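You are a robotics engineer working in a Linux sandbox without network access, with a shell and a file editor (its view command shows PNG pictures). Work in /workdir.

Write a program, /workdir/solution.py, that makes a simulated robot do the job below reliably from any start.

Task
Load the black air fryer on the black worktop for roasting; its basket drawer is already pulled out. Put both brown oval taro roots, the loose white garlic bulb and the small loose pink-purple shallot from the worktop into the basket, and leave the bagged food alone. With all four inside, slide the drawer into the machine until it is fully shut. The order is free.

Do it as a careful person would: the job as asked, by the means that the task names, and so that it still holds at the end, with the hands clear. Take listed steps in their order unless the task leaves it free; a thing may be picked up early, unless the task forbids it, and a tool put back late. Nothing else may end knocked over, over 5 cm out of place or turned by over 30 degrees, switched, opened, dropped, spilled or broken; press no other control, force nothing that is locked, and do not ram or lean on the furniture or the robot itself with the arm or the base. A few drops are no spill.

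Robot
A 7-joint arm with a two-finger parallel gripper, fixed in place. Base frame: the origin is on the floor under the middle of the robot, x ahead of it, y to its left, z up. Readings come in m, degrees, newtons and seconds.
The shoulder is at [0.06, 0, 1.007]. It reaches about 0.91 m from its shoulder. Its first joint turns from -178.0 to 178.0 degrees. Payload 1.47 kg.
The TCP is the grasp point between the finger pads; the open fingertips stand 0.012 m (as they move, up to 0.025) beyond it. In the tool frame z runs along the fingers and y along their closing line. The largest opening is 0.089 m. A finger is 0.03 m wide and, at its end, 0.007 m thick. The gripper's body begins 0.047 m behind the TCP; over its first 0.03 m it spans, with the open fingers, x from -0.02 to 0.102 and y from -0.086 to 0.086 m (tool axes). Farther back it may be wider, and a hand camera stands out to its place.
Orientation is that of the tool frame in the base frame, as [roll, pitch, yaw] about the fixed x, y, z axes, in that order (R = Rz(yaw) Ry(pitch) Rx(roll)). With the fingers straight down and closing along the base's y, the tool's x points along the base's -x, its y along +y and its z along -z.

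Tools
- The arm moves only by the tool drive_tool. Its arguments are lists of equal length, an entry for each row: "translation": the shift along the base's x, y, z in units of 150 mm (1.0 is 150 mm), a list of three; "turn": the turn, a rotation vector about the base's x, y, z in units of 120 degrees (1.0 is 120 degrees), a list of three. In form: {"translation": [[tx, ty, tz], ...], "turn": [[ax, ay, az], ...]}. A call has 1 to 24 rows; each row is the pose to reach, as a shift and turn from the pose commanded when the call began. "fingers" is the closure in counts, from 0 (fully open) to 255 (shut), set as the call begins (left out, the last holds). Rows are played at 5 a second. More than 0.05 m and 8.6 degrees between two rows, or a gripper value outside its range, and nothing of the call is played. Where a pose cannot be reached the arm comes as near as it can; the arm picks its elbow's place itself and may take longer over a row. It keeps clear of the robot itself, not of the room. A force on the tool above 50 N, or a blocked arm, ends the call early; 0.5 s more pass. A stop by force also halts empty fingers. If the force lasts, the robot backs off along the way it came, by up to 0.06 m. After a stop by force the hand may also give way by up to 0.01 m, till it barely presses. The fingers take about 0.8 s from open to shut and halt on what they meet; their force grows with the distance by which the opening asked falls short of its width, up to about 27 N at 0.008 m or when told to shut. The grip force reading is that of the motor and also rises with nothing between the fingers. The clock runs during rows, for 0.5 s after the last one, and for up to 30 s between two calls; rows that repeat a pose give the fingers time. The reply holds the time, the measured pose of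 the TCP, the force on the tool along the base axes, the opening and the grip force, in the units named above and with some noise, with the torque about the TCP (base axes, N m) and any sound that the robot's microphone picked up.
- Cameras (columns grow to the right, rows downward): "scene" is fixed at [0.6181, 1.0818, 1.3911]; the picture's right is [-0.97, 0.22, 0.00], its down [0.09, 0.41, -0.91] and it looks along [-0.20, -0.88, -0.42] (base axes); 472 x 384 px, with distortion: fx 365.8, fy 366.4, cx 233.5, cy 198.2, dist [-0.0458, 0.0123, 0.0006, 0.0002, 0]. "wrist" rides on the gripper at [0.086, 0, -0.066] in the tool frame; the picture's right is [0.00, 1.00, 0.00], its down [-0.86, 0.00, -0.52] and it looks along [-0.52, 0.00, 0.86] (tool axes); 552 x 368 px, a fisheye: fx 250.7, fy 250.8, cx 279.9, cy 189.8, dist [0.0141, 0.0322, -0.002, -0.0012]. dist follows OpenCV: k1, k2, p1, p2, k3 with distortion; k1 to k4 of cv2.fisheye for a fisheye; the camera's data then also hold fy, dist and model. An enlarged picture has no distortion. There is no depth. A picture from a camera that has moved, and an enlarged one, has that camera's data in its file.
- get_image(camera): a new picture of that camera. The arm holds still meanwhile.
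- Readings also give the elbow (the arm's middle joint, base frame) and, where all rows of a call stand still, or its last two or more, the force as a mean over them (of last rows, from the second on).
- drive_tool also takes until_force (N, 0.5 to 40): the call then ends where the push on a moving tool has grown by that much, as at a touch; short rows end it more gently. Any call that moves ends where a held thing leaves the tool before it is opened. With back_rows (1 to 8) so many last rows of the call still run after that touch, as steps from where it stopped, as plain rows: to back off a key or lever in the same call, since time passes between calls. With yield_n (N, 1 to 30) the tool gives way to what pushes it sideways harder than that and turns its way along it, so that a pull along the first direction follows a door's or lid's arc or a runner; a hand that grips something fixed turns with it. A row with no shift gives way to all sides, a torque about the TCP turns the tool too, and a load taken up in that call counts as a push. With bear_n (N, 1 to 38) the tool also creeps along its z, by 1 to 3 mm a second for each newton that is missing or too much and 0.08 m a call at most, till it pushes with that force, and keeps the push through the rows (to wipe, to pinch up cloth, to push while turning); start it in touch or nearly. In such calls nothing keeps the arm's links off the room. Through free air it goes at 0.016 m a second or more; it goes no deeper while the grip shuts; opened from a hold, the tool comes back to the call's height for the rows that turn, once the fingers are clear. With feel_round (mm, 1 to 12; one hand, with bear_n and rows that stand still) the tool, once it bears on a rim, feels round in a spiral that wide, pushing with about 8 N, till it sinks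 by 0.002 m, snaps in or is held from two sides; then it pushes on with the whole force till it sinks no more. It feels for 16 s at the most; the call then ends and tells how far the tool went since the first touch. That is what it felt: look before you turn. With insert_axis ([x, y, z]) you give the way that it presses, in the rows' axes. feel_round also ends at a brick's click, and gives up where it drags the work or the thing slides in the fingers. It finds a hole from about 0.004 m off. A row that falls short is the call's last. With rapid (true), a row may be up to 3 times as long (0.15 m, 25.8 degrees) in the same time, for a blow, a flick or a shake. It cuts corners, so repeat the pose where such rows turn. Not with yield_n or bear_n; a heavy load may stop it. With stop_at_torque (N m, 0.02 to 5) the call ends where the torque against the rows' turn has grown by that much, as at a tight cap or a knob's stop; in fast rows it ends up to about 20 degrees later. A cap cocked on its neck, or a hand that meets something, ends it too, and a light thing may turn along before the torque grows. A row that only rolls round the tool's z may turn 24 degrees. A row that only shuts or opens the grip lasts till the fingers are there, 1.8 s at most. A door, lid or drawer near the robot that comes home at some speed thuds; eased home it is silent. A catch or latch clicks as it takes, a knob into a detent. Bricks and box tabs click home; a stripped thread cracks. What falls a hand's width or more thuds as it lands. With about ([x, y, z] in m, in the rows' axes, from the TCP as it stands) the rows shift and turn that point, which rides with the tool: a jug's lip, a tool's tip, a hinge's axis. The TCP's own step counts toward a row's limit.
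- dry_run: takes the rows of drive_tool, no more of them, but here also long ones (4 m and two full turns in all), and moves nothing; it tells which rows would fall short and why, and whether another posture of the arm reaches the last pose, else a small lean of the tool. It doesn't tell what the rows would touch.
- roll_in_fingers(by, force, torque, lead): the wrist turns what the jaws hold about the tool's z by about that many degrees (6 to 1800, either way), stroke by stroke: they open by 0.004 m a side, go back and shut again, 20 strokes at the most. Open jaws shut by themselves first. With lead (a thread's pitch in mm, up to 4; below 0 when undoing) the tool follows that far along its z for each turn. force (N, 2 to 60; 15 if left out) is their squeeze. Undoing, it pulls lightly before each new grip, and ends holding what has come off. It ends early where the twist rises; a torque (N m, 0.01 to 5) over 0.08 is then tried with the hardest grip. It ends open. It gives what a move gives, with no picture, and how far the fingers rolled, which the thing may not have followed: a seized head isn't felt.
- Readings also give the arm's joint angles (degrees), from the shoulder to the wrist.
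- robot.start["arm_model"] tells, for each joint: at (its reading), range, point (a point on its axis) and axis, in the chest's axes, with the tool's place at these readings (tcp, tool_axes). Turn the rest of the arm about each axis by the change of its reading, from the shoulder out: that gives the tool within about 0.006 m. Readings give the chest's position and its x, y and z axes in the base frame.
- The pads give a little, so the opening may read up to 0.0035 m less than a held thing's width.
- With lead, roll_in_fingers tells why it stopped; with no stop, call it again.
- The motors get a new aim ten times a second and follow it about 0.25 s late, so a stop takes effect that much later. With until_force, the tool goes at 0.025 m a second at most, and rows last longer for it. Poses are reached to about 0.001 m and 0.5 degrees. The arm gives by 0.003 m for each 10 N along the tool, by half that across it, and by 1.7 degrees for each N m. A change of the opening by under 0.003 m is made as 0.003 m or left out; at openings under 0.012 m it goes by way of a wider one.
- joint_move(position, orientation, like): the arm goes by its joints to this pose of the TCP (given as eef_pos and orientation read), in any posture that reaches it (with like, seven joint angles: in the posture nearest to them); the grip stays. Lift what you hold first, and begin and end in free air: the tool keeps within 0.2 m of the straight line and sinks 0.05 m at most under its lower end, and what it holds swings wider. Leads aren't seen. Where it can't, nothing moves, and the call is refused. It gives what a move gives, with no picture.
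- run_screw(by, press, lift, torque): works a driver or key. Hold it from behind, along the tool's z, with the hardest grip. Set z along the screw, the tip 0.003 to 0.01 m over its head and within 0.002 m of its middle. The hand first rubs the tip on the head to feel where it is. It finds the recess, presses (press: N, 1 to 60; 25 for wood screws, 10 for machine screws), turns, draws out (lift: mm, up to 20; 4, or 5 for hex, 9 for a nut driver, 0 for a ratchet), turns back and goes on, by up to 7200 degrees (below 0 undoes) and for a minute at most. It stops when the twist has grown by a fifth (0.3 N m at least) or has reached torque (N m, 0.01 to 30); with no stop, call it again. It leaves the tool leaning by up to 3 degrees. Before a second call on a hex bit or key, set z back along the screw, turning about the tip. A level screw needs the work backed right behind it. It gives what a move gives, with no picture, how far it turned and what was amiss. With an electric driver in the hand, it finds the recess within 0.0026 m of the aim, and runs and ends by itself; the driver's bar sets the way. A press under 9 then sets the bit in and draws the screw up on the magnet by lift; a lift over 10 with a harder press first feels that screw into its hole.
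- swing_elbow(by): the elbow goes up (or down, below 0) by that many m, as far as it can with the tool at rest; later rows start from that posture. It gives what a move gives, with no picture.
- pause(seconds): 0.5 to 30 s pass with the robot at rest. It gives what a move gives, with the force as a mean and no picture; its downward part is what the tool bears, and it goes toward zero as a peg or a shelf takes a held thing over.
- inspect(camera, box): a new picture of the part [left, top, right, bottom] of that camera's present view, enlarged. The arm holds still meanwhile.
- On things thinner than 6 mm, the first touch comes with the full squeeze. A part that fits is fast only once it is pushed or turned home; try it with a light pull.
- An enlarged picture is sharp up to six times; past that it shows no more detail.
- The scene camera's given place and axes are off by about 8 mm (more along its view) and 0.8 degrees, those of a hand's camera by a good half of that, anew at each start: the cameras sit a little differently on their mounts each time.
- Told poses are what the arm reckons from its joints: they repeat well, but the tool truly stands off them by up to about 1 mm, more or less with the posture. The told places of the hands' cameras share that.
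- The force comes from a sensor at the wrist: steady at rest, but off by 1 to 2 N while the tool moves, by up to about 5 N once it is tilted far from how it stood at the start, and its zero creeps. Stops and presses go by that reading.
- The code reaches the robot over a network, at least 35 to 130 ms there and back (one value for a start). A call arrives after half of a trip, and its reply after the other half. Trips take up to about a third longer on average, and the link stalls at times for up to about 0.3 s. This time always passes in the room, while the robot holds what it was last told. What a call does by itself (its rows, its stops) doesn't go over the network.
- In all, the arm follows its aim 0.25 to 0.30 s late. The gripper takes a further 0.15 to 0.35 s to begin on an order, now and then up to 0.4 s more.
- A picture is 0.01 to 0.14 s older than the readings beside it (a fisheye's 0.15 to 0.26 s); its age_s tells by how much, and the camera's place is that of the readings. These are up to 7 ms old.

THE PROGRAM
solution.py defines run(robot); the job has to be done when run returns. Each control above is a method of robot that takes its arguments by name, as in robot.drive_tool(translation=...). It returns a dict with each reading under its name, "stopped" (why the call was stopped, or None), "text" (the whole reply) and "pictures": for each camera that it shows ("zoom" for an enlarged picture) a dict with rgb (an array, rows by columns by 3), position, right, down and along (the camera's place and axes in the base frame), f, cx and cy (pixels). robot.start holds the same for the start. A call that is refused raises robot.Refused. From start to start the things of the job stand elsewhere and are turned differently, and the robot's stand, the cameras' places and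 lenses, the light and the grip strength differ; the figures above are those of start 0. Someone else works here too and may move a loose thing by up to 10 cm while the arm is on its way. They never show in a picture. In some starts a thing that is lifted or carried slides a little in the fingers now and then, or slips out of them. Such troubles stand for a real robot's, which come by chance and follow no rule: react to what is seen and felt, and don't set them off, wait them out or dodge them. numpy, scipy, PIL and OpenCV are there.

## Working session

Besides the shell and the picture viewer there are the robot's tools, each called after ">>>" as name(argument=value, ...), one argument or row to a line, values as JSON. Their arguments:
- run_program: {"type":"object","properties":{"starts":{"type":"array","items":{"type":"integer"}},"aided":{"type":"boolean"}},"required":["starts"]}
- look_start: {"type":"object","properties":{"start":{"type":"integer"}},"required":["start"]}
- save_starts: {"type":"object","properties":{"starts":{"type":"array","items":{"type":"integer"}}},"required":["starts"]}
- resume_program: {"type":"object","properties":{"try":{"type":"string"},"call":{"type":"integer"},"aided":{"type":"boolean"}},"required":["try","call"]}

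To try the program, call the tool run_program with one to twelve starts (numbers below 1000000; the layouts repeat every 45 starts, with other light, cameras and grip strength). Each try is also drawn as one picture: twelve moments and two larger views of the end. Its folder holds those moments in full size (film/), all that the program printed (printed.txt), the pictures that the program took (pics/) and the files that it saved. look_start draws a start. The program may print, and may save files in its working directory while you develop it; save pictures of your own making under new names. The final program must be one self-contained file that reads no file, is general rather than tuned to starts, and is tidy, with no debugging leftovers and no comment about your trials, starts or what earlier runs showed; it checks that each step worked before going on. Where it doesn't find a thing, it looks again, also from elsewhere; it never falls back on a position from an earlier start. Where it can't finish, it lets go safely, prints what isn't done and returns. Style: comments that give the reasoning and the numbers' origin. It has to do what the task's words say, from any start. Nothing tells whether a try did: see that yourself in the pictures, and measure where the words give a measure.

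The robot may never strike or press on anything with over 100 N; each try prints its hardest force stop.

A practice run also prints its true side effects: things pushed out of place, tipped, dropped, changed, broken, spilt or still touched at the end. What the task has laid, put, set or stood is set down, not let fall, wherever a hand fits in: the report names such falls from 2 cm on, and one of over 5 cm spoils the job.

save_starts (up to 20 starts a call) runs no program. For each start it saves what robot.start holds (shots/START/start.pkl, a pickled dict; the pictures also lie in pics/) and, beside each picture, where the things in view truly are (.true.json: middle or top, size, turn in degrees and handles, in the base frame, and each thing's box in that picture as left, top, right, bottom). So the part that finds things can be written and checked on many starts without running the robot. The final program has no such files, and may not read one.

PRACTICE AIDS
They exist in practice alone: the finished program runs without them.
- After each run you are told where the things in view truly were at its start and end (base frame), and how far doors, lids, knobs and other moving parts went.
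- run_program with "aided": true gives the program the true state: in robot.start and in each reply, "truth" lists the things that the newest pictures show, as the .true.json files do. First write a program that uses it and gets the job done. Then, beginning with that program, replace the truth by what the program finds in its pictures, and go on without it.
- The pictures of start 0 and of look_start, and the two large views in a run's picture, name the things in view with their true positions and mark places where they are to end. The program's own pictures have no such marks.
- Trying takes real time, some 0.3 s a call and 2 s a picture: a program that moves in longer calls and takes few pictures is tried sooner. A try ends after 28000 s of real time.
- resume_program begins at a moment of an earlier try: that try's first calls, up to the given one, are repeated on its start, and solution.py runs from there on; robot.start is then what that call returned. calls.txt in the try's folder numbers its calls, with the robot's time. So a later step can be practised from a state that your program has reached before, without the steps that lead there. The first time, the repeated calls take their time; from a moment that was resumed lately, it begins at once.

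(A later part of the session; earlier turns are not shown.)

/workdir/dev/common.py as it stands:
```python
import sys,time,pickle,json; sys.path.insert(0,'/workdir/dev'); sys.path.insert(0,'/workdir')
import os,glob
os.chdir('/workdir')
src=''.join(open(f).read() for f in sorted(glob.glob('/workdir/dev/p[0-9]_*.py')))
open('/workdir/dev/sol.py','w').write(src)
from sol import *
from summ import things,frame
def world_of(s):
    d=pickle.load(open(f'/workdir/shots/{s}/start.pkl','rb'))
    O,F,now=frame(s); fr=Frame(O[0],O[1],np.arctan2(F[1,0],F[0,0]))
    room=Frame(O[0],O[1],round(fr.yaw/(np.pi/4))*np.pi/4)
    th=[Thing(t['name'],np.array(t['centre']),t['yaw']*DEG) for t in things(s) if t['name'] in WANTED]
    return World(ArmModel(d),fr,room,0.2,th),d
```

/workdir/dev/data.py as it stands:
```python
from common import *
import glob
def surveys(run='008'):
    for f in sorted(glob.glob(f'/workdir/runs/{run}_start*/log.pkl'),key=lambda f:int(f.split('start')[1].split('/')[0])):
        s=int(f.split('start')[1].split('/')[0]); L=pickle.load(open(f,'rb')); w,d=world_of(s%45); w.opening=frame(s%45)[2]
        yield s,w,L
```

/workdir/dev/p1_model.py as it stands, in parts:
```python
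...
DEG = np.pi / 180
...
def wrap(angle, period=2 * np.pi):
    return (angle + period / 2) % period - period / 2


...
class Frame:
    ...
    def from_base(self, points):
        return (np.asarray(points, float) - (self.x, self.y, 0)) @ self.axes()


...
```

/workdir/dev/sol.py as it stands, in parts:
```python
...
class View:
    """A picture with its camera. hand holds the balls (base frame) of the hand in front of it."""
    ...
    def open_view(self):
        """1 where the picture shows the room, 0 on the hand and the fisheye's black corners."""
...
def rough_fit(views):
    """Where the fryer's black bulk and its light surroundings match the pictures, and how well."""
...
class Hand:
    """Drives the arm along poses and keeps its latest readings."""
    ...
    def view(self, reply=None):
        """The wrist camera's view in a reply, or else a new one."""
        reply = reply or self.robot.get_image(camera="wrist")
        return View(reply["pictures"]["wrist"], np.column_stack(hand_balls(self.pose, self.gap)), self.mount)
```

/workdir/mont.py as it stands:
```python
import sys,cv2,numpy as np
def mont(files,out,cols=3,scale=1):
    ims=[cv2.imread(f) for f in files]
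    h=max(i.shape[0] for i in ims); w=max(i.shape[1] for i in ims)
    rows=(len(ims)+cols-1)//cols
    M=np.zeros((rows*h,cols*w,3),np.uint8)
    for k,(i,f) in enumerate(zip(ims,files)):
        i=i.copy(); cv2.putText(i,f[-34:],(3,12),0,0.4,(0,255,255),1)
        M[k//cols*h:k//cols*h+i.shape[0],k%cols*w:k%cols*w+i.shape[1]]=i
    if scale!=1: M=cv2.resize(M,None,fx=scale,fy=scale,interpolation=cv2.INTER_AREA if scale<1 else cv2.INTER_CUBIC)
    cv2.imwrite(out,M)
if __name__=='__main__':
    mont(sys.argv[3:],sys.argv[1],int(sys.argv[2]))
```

>>> run_program(
  starts=[3,9,22,23,25,29,36,43],
  aided=true,
)

```text
start 3: the program ran to its end; ended at 30 s after 17 calls; force stops 0; side effects: none; picture: runs/009_start3/film.png
truly, at the start (base frame, m): taro root middle [0.52, 0.33, 0.841], turned -90.0 degrees; air fryer basket top [0.54, 0.09, 0.848], turned -90.0 degrees; taro root middle [0.539, 0.427, 0.841], turned 155.0 degrees; garlic bulb middle [0.591, 0.334, 0.837], turned 136.0 degrees; shallot middle [0.547, 0.232, 0.833], turned -144.0 degrees; air fryer drawer middle [0.458, 0.09, 0.911], slid to 0.2 (shut 0.0, open 0.2); air fryer timer dial middle [0.587, 0.038, 1.103], turned to 0.0 degrees (shut 0.0, open 240.0); air fryer heat dial middle [0.587, 0.142, 1.103], turned to 0.0 degrees (shut 0.0, open 230.0); market bag middle [0.544, 0.217, 1.665], turned -90.0 degrees
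truly, at the end (base frame, m): taro root middle [0.52, 0.33, 0.841], turned -90.0 degrees; air fryer basket top [0.54, 0.09, 0.848], turned -90.0 degrees; taro root middle [0.539, 0.427, 0.841], turned 155.0 degrees; garlic bulb middle [0.591, 0.334, 0.837], turned 136.0 degrees; shallot middle [0.547, 0.232, 0.833], turned -144.0 degrees; air fryer drawer middle [0.458, 0.09, 0.911], slid to 0.2 (shut 0.0, open 0.2); air fryer heat dial middle [0.587, 0.142, 1.103], turned to 0.0 degrees (shut 0.0, open 230.0); air fryer timer dial middle [0.587, 0.038, 1.103], turned to 0.0 degrees (shut 0.0, open 240.0); air fryer middle [0.749, 0.09, 1.01], turned -90.0 degrees; rice cooker lid middle [0.595, -0.212, 1.004], turned -90.0 degrees; rice cooker lever middle [0.47, -0.212, 0.891], slid to -0.0 (shut 0.0, open 0.016); rice cooker pot middle [0.595, -0.212, 0.923], turned -90.0 degrees; bag of dried chillies middle [0.74, 0.329, 0.915], turned -90.0 degrees; rice cooker middle [0.589, -0.212, 0.895], turned -90.0 degrees
truly, parts that move: air fryer drawer slides from 0 (shut) to 200 (open) mm: 200 at the start, 200 to 200 on the way, 200 at the end; air fryer timer dial turns from 0 (shut) to 240 (open) degrees: 0 at the start, 0 to 0 on the way, 0 at the end; air fryer heat dial turns from 0 (shut) to 230 (open) degrees: 0 at the start, 0 to 0 on the way, 0 at the end; rice cooker lever slides from 0 (shut) to 16 (open) mm: -0 at the start, -0 to -0 on the way, -0 at the end
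top True 0.082 [0.17, 0.1421, 1.245] [0.169, 0.141, 1.2449] 1.0 t: 9.2|eef_pos: [0.5165, 0.43, 1.0847]|orientation: [176.5, 9.6, 159.6]|force: [0.1, 0.0, 0.0]|wrist_torque: [0.0, 0.02, 0.0]|finger_gap: 0.0888|finger_force: 0.1|joint angles: [57.1, 27.0, -16.7, 64.

start 9: the program ran to its end; ended at 29 s after 17 calls; force stops 0; side effects: none; picture: runs/009_start9/film.png
truly, at the start (base frame, m): taro root middle [0.592, 0.266, 0.841], turned 1.0 degrees; taro root middle [0.665, 0.418, 0.841], turned -97.0 degrees; garlic bulb middle [0.671, 0.321, 0.837], turned 168.0 degrees; shallot middle [0.726, 0.439, 0.833], turned 73.0 degrees; air fryer drawer middle [0.508, 0.09, 0.911], slid to 0.2 (shut 0.0, open 0.2); market bag middle [0.594, 0.217, 1.665], turned -90.0 degrees
truly, at the end (base frame, m): taro root middle [0.592, 0.266, 0.841], turned 1.0 degrees; air fryer basket top [0.59, 0.09, 0.848], turned -90.0 degrees; taro root middle [0.665, 0.418, 0.841], turned -97.0 degrees; garlic bulb middle [0.671, 0.321, 0.837], turned 168.0 degrees; shallot middle [0.726, 0.439, 0.833], turned 73.0 degrees; air fryer drawer middle [0.508, 0.09, 0.911], slid to 0.2 (shut 0.0, open 0.2); air fryer heat dial middle [0.637, 0.142, 1.103], turned to 0.0 degrees (shut 0.0, open 230.0); air fryer timer dial middle [0.637, 0.038, 1.103], turned to 0.0 degrees (shut 0.0, open 240.0); air fryer middle [0.799, 0.09, 1.01], turned -90.0 degrees; rice cooker lid middle [0.645, -0.212, 1.004], turned -90.0 degrees; rice cooker lever middle [0.52, -0.212, 0.891], slid to -0.0 (shut 0.0, open 0.016); rice cooker pot middle [0.645, -0.212, 0.923], turned -90.0 degrees; bag of dried chillies middle [0.79, 0.329, 0.915], turned -90.0 degrees; rice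 cooker middle [0.639, -0.212, 0.895], turned -90.0 degrees
truly, parts that move: air fryer drawer slides from 0 (shut) to 200 (open) mm: 200 at the start, 200 to 200 on the way, 200 at the end; air fryer heat dial turns from 0 (shut) to 230 (open) degrees: 0 at the start, 0 to 0 on the way, 0 at the end; air fryer timer dial turns from 0 (shut) to 240 (open) degrees: 0 at the start, 0 to 0 on the way, 0 at the end; rice cooker lever slides from 0 (shut) to 16 (open) mm: -0 at the start, -0 to -0 on the way, -0 at the end
top True 0.069 [0.214, 0.1241, 1.2289] [0.214, 0.1241, 1.2289] 0.9 t: 9.0|eef_pos: [0.5723, 0.4087, 1.0861]|orientation: [172.3, 6.3, 159.9]|force: [-0.1, 0.3, -0.1]|wrist_torque: [-0.06, -0.02, -0.03]|finger_gap: 0.0889|finger_force: 0.1|joint angles: [38.7, 31.5, 0

start 22: the program ran to its end; ended at 28 s after 17 calls; force stops 0; side effects: none; picture: runs/009_start22/film.png
truly, at the start (base frame, m): taro root middle [0.465, 0.274, 0.841], turned -69.0 degrees; taro root middle [0.459, 0.591, 0.841], turned 99.0 degrees; garlic bulb middle [0.462, 0.47, 0.837], turned 89.0 degrees; shallot middle [0.519, 0.549, 0.833], turned 81.0 degrees; air fryer drawer middle [0.425, 0.09, 0.911], slid to 0.183 (shut 0.0, open 0.2)
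truly, at the end (base frame, m): taro root middle [0.465, 0.274, 0.841], turned -69.0 degrees; air fryer basket top [0.507, 0.09, 0.848], turned -90.0 degrees; taro root middle [0.459, 0.591, 0.841], turned 99.0 degrees; garlic bulb middle [0.462, 0.47, 0.837], turned 89.0 degrees; shallot middle [0.519, 0.549, 0.833], turned 81.0 degrees; air fryer drawer middle [0.425, 0.09, 0.911], slid to 0.183 (shut 0.0, open 0.2); air fryer heat dial middle [0.537, 0.142, 1.103], turned to 0.0 degrees (shut 0.0, open 230.0); air fryer timer dial middle [0.537, 0.038, 1.103], turned to 0.0 degrees (shut 0.0, open 240.0); air fryer middle [0.699, 0.09, 1.01], turned -90.0 degrees; rice cooker lid middle [0.545, -0.212, 1.004], turned -90.0 degrees; rice cooker lever middle [0.42, -0.212, 0.891], slid to -0.0 (shut 0.0, open 0.016); rice cooker pot middle [0.545, -0.212, 0.923], turned -90.0 degrees; bag of dried chillies middle [0.69, 0.329, 0.915], turned -90.0 degrees; rice cooker middle [0.539, -0.212, 0.895], turned -90.0 degrees
truly, parts that move: air fryer drawer slides from 0 (shut) to 200 (open) mm: 183 at the start, 183 to 183 on the way, 183 at the end; air fryer heat dial turns from 0 (shut) to 230 (open) degrees: 0 at the start, 0 to 0 on the way, 0 at the end; air fryer timer dial turns from 0 (shut) to 240 (open) degrees: 0 at the start, 0 to 0 on the way, 0 at the end; rice cooker lever slides from 0 (shut) to 16 (open) mm: -0 at the start, -0 to -0 on the way, -0 at the end
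top True 0.088 [0.153, 0.1668, 1.2351] [0.1521, 0.1669, 1.2359] 0.9 t: 9.4|eef_pos: [0.4725, 0.4517, 1.0843]|orientation: [-178.6, 10.1, 160.1]|force: [0.6, -0.1, 0.2]|wrist_torque: [0.01, 0.1, -0.01]|finger_gap: 0.0889|finger_force: 0.0|joint angles: [68.2, 30.5, -27

start 23: the program ran to its end; ended at 35 s after 18 calls; force stops 0; side effects: none; picture: runs/009_start23/film.png
truly, at the start (base frame, m): taro root middle [0.533, -0.481, 0.841], turned 1.0 degrees; air fryer basket top [0.09, -0.49, 0.848], turned 180.0 degrees; taro root middle [0.366, -0.567, 0.841], turned -87.0 degrees; garlic bulb middle [0.357, -0.478, 0.837], turned -33.0 degrees; shallot middle [0.263, -0.511, 0.833], turned 108.0 degrees; air fryer drawer middle [0.09, -0.408, 0.911], slid to 0.2 (shut 0.0, open 0.2); market bag middle [0.217, -0.494, 1.665], turned 180.0 degrees
truly, at the end (base frame, m): taro root middle [0.533, -0.481, 0.841], turned 1.0 degrees; air fryer basket top [0.09, -0.49, 0.848], turned 180.0 degrees; taro root middle [0.366, -0.567, 0.841], turned -87.0 degrees; garlic bulb middle [0.357, -0.478, 0.837], turned -33.0 degrees; shallot middle [0.263, -0.511, 0.833], turned 108.0 degrees; air fryer drawer middle [0.09, -0.408, 0.911], slid to 0.2 (shut 0.0, open 0.2); air fryer heat dial middle [0.142, -0.537, 1.103], turned to 0.0 degrees (shut 0.0, open 230.0); air fryer timer dial middle [0.038, -0.537, 1.103], turned to 0.0 degrees (shut 0.0, open 240.0); air fryer middle [0.09, -0.699, 1.01], turned 180.0 degrees; rice cooker lid middle [-0.212, -0.545, 1.004], turned 180.0 degrees; rice cooker lever middle [-0.212, -0.42, 0.891], slid to -0.0 (shut 0.0, open 0.016); rice cooker pot middle [-0.212, -0.545, 0.923], turned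 180.0 degrees; bag of dried chillies middle [0.329, -0.69, 0.915], turned 180.0 degrees; rice cooker middle [-0.212, -0.539, 0.895], turned 180.0 degrees
truly, parts that move: air fryer drawer slides from 0 (shut) to 200 (open) mm: 200 at the start, 200 to 200 on the way, 200 at the end; air fryer heat dial turns from 0 (shut) to 230 (open) degrees: 0 at the start, 0 to 0 on the way, 0 at the end; air fryer timer dial turns from 0 (shut) to 240 (open) degrees: 0 at the start, 0 to 0 on the way, 0 at the end; rice cooker lever slides from 0 (shut) to 16 (open) mm: -0 at the start, -0 to -0 on the way, -0 at the end
top True 0.084 [0.1371, -0.219, 1.1931] [0.164, -0.156, 1.238] 1.7 t: 16.0|eef_pos: [0.4519, -0.472, 1.0845]|orientation: [-178.2, 9.9, 70.4]|force: [-0.1, 0.1, -0.1]|wrist_torque: [-0.01, -0.01, 0.0]|finger_gap: 0.0888|finger_force: 0.1|joint angles: [116.1, -29.9,

start 25: the program ran to its end; ended at 32 s after 18 calls; force stops 0; side effects: none; picture: runs/009_start25/film.png
truly, at the start (base frame, m): taro root middle [0.476, 0.399, 0.841], turned 109.0 degrees; air fryer basket top [0.502, 0.09, 0.848], turned -90.0 degrees; taro root middle [0.519, 0.634, 0.841], turned -6.0 degrees; garlic bulb middle [0.535, 0.494, 0.837], turned 89.0 degrees; shallot middle [0.512, 0.555, 0.833], turned -177.0 degrees; air fryer drawer middle [0.42, 0.09, 0.911], slid to 0.1884 (shut 0.0, open 0.2); air fryer timer dial middle [0.537, 0.038, 1.103], turned to 0.0 degrees (shut 0.0, open 240.0); air fryer heat dial middle [0.537, 0.142, 1.103], turned to 0.0 degrees (shut 0.0, open 230.0); rice cooker lid middle [0.545, -0.212, 1.004], turned -90.0 degrees; rice cooker lever middle [0.42, -0.212, 0.891], slid to -0.0 (shut 0.0, open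 0.016); air fryer middle [0.699, 0.09, 1.01], turned -90.0 degrees; rice cooker pot middle [0.545, -0.212, 0.923], turned -90.0 degrees; rice cooker middle [0.539, -0.212, 0.895], turned -90.0 degrees; peach cloth middle [0.795, -0.18, 1.156], its own corners [[0.708, -0.099, 1.116], [0.742, -0.3, 1.138], [0.895, -0.265, 1.154], [0.86, -0.07, 1.154]], 86% lying open; basket lid middle [0.805, -0.195, 1.138], turned -90.0 degrees
truly, at the end (base frame, m): taro root middle [0.476, 0.399, 0.841], turned 109.0 degrees; air fryer basket top [0.502, 0.09, 0.848], turned -90.0 degrees; taro root middle [0.519, 0.634, 0.841], turned -6.0 degrees; garlic bulb middle [0.535, 0.494, 0.837], turned 89.0 degrees; shallot middle [0.512, 0.555, 0.833], turned -177.0 degrees; air fryer drawer middle [0.42, 0.09, 0.911], slid to 0.1884 (shut 0.0, open 0.2); air fryer heat dial middle [0.537, 0.142, 1.103], turned to 0.0 degrees (shut 0.0, open 230.0); air fryer timer dial middle [0.537, 0.038, 1.103], turned to 0.0 degrees (shut 0.0, open 240.0); air fryer middle [0.699, 0.09, 1.01], turned -90.0 degrees; rice cooker lid middle [0.545, -0.212, 1.004], turned -90.0 degrees; rice cooker lever middle [0.42, -0.212, 0.891], slid to -0.0 (shut 0.0, open 0.016); rice cooker pot middle [0.545, -0.212, 0.923], turned -90.0 degrees; bag of dried chillies middle [0.69, 0.329, 0.915], turned -90.0 degrees; rice cooker middle [0.539, -0.212, 0.895], turned -90.0 degrees
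truly, parts that move: air fryer drawer slides from 0 (shut) to 200 (open) mm: 188.4 at the start, 188.4 to 188.4 on the way, 188.4 at the end; air fryer timer dial turns from 0 (shut) to 240 (open) degrees: 0 at the start, 0 to 0 on the way, 0 at the end; air fryer heat dial turns from 0 (shut) to 230 (open) degrees: 0 at the start, 0 to 0 on the way, 0 at the end; rice cooker lever slides from 0 (shut) to 16 (open) mm: -0 at the start, -0 to -0 on the way, -0 at the end
rough True -0.24096799418307802
top True 0.087 [0.1529, 0.1701, 1.233] [0.1529, 0.1701, 1.233] 1.0 t: 12.7|eef_pos: [0.4736, 0.4513, 1.0844]|orientation: [-178.0, 10.3, 160.4]|force: [0.0, 0.1, 0.2]|wrist_torque: [-0.01, 0.0, 0.0]|finger_gap: 0.0888|finger_force: 0.0|joint angles: [68.8, 31.3, -28.

start 29: the program ran to its end; ended at 36 s after 19 calls; force stops 0; side effects: none; picture: runs/009_start29/film.png
truly, at the start (base frame, m): taro root middle [0.745, -0.182, 0.841], turned -149.0 degrees; air fryer basket top [0.481, -0.354, 0.848], turned -135.0 degrees; taro root middle [0.773, -0.039, 0.841], turned -65.0 degrees; garlic bulb middle [0.679, -0.243, 0.837], turned -106.0 degrees; shallot middle [0.829, 0.018, 0.833], turned 161.0 degrees; air fryer drawer middle [0.423, -0.296, 0.911], slid to 0.2 (shut 0.0, open 0.2); air fryer timer dial middle [0.478, -0.424, 1.103], turned to 0.0 degrees (shut 0.0, open 240.0); air fryer heat dial middle [0.551, -0.35, 1.103], turned to 0.0 degrees (shut 0.0, open 230.0)
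truly, at the end (base frame, m): taro root middle [0.745, -0.182, 0.841], turned -149.0 degrees; air fryer basket top [0.481, -0.354, 0.848], turned -135.0 degrees; taro root middle [0.773, -0.039, 0.841], turned -65.0 degrees; garlic bulb middle [0.679, -0.243, 0.837], turned -106.0 degrees; shallot middle [0.829, 0.018, 0.833], turned 161.0 degrees; air fryer drawer middle [0.423, -0.296, 0.911], slid to 0.2 (shut 0.0, open 0.2); air fryer heat dial middle [0.551, -0.35, 1.103], turned to 0.0 degrees (shut 0.0, open 230.0); air fryer timer dial middle [0.478, -0.424, 1.103], turned to 0.0 degrees (shut 0.0, open 240.0); air fryer middle [0.628, -0.501, 1.01], turned -135.0 degrees; rice cooker lid middle [0.306, -0.606, 1.004], turned -135.0 degrees; rice cooker lever middle [0.218, -0.517, 0.891], slid to -0.0 (shut 0.0, open 0.016); rice cooker pot middle [0.306, -0.606, 0.923], turned -135.0 degrees; bag of dried chillies middle [0.792, -0.326, 0.915], turned -135.0 degrees; rice cooker middle [0.302, -0.602, 0.895], turned -135.0 degrees
truly, parts that move: air fryer drawer slides from 0 (shut) to 200 (open) mm: 200 at the start, 200 to 200 on the way, 200 at the end; air fryer timer dial turns from 0 (shut) to 240 (open) degrees: 0 at the start, 0 to 0 on the way, 0 at the end; air fryer heat dial turns from 0 (shut) to 230 (open) degrees: 0 at the start, 0 to 0 on the way, 0 at the end; rice cooker lever slides from 0 (shut) to 16 (open) mm: -0 at the start, -0 to -0 on the way, -0 at the end
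top True 0.08 [0.2599, 0.0212, 1.227] [0.2559, 0.011, 1.2311] 1.1 t: 17.1|eef_pos: [0.6986, -0.1059, 1.0852]|orientation: [174.0, 8.3, 114.5]|force: [-0.1, 0.0, 0.0]|wrist_torque: [0.01, -0.01, 0.0]|finger_gap: 0.0887|finger_force: 0.0|joint angles: [11.7, 32.4, -32

start 36: the program ran to its end; ended at 27 s after 17 calls; force stops 0; side effects: none; picture: runs/009_start36/film.png
truly, at the start (base frame, m): taro root middle [0.45, 0.323, 0.841], turned -72.0 degrees; air fryer basket top [0.499, 0.142, 0.848], turned -92.0 degrees; taro root middle [0.473, 0.556, 0.841], turned -161.0 degrees; garlic bulb middle [0.423, 0.407, 0.837], turned -45.0 degrees; shallot middle [0.499, 0.477, 0.833], turned -8.0 degrees; air fryer drawer middle [0.417, 0.144, 0.911], slid to 0.1389 (shut 0.0, open 0.2); air fryer heat dial middle [0.486, 0.194, 1.103], turned to 0.0 degrees (shut 0.0, open 230.0); air fryer timer dial middle [0.483, 0.09, 1.103], turned to 0.0 degrees (shut 0.0, open 240.0); market bag middle [0.444, 0.267, 1.665], turned -90.0 degrees; air fryer middle [0.646, 0.138, 1.01], turned -92.0 degrees
truly, at the end (base frame, m): taro root middle [0.45, 0.323, 0.841], turned -72.0 degrees; air fryer basket top [0.499, 0.142, 0.848], turned -92.0 degrees; taro root middle [0.473, 0.556, 0.841], turned -161.0 degrees; garlic bulb middle [0.423, 0.407, 0.837], turned -45.0 degrees; shallot middle [0.499, 0.477, 0.833], turned -8.0 degrees; air fryer drawer middle [0.417, 0.144, 0.911], slid to 0.1389 (shut 0.0, open 0.2); air fryer heat dial middle [0.486, 0.194, 1.103], turned to 0.0 degrees (shut 0.0, open 230.0); air fryer timer dial middle [0.483, 0.09, 1.103], turned to 0.0 degrees (shut 0.0, open 240.0); air fryer middle [0.646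, 0.138, 1.01], turned -92.0 degrees; rice cooker lid middle [0.495, -0.162, 1.004], turned -90.0 degrees; rice cooker lever middle [0.37, -0.162, 0.891], slid to -0.0 (shut 0.0, open 0.016); bag of dried chillies middle [0.64, 0.379, 0.915], turned -90.0 degrees; rice cooker pot middle [0.495, -0.162, 0.923], turned -90.0 degrees; rice cooker middle [0.489, -0.162, 0.895], turned -90.0 degrees
truly, parts that move: air fryer drawer slides from 0 (shut) to 200 (open) mm: 138.9 at the start, 138.9 to 138.9 on the way, 138.9 at the end; air fryer heat dial turns from 0 (shut) to 230 (open) degrees: 0 at the start, 0 to 0 on the way, 0 at the end; air fryer timer dial turns from 0 (shut) to 240 (open) degrees: 0 at the start, 0 to 0 on the way, 0 at the end; rice cooker lever slides from 0 (shut) to 16 (open) mm: -0 at the start, -0 to -0 on the way, -0 at the end
top True 0.087 [0.1931, 0.1709, 1.2111] [0.1929, 0.171, 1.212] 0.9 t: 8.4|eef_pos: [0.4305, 0.5042, 1.0851]|orientation: [-178.7, 10.1, 158.2]|force: [0.0, -0.1, -0.1]|wrist_torque: [0.02, 0.01, 0.0]|finger_gap: 0.0888|finger_force: 0.0|joint angles: [46.9, 37.0, 22.

start 43: the program ran to its end; ended at 27 s after 17 calls; force stops 0; side effects: none; picture: runs/009_start43/film.png
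truly, at the start (base frame, m): taro root middle [0.464, 0.364, 0.841], turned 25.0 degrees; taro root middle [0.487, 0.577, 0.841], turned -87.0 degrees; garlic bulb middle [0.585, 0.333, 0.837], turned 167.0 degrees; shallot middle [0.556, 0.395, 0.833], turned 46.0 degrees; air fryer drawer middle [0.421, 0.091, 0.911], slid to 0.1872 (shut 0.0, open 0.2); air fryer heat dial middle [0.537, 0.143, 1.103], turned to 0.0 degrees (shut 0.0, open 230.0)
truly, at the end (base frame, m): taro root middle [0.464, 0.364, 0.841], turned 25.0 degrees; air fryer basket top [0.503, 0.091, 0.848], turned -90.0 degrees; taro root middle [0.487, 0.577, 0.841], turned -87.0 degrees; garlic bulb middle [0.585, 0.333, 0.837], turned 167.0 degrees; shallot middle [0.556, 0.395, 0.833], turned 46.0 degrees; air fryer drawer middle [0.421, 0.091, 0.911], slid to 0.1872 (shut 0.0, open 0.2); air fryer heat dial middle [0.537, 0.143, 1.103], turned to 0.0 degrees (shut 0.0, open 230.0); air fryer timer dial middle [0.537, 0.039, 1.103], turned to 0.0 degrees (shut 0.0, open 240.0); air fryer middle [0.698, 0.09, 1.01], turned -90.0 degrees; rice cooker lid middle [0.545, -0.212, 1.004], turned -90.0 degrees; rice cooker lever middle [0.42, -0.212, 0.891], slid to -0.0 (shut 0.0, open 0.016); rice cooker pot middle [0.545, -0.212, 0.923], turned -90.0 degrees; bag of dried chillies middle [0.69, 0.329, 0.915], turned -90.0 degrees; rice cooker middle [0.539, -0.212, 0.895], turned -90.0 degrees
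truly, parts that move: air fryer drawer slides from 0 (shut) to 200 (open) mm: 187.2 at the start, 187.2 to 187.2 on the way, 187.2 at the end; air fryer heat dial turns from 0 (shut) to 230 (open) degrees: 0 at the start, 0 to 0 on the way, 0 at the end; air fryer timer dial turns from 0 (shut) to 240 (open) degrees: 0 at the start, 0 to 0 on the way, 0 at the end; rice cooker lever slides from 0 (shut) to 16 (open) mm: -0 at the start, -0 to -0 on the way, -0 at the end
top True 0.086 [0.169, 0.156, 1.2361] [0.169, 0.156, 1.2361] 0.9 t: 8.8|eef_pos: [0.4731, 0.4528, 1.0851]|orientation: [-178.3, 9.8, 160.4]|force: [0.1, -0.3, 0.1]|wrist_torque: [0.04, 0.0, 0.01]|finger_gap: 0.0888|finger_force: 0.0|joint angles: [58.0, 29.6, -10.6
```

```bash
cd /workdir && cat >> dev/data.py <<'E'
def start_views(d):
    class R: start=d
    h=Hand(R); return [View(d['pictures']['scene']),h.view(d)]
E
cat > dev/tcoarse.py <<'E'
from data import *
np.set_printoptions(suppress=True,precision=2)
E=[]
for s in range(45):
    w,d=world_of(s); views=start_views(d)
    fit,sc=rough_fit(views)
    e=w.fryer.from_base([fit[0],fit[1],0]); ey=wrap(fit[2]-w.fryer.yaw)/DEG
    E.append([e[0]*1000,e[1]*1000,ey,sc])
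    if np.hypot(*e[:2])>.06 or abs(ey)>8: print(s,np.array(E[-1]))
E=np.array(E); print(E.mean(0),E.std(0),E.min(0),E.max(0),sep='\n')
ims=[]
for s,w,L in surveys('009'):
    views=[View(p,h) for _,p,h in L]
    fit,sc=rough_fit(views[:2]); e=w.fryer.from_base([fit[0],fit[1],0]); ey=wrap(fit[2]-w.fryer.yaw)/DEG
    fit,sc2=rough_fit(views[:3]); e2=w.fryer.from_base([fit[0],fit[1],0]); ey2=wrap(fit[2]-w.fryer.yaw)/DEG
    print(s,e[:2]*1000,round(ey),round(sc,2),'|',e2[:2]*1000,round(ey2),round(sc2,2))
    if s in (3,25,36):
        for k in (1,2,3,7): 
            v=views[k]; cv2.imwrite(f'v/t_{s}_{k}.png',np.uint8(v.rgb[...,::-1]*np.where(v.open_view[...,None]>0,1,(.8,.5,.8))+(1-v.open_view[...,None])*(40,0,40))); ims.append(f'v/t_{s}_{k}.png')
from mont import mont; mont(ims,'v/a.png',4,.9)
E
python dev/tcoarse.py
```

```text
0 [-38.22 -26.72 -10.87   0.61]
1 [ 18.96 -82.35  -0.72   0.52]
16 [-61.55  43.83  -8.01   0.49]
[-10.54 -16.73  -2.18   0.67]
[19.32 24.57  2.64  0.06]
[-61.55 -82.35 -10.87   0.49]
[31.9  43.83  3.5   0.8 ]
3 [ -4.09 -23.44] -1 0.7 | [  1.7  -24.07] -2 0.68
9 [-22.63  11.66] -2 0.65 | [-23.46 -26.  ] -6 0.67
22 [-35.24  -3.4 ] -6 0.55 | [-34.81 -16.1 ] -6 0.58
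23 [-37.34   9.77] -6 0.5 | [-39.26   8.18] -7 0.56
25 [0.16 9.3 ] -1 0.69 | [ 7.07 -0.17] -1 0.68
29 [-45.16 -17.75] -4 0.73 | [-48.85 -22.54] -5 0.7
36 [ 7.65 -1.09] 1 0.64 | [ 9.87 -2.54] 1 0.64
43 [-43.37  -2.33] -7 0.65 | [-42.8   -3.55] -8 0.64
```

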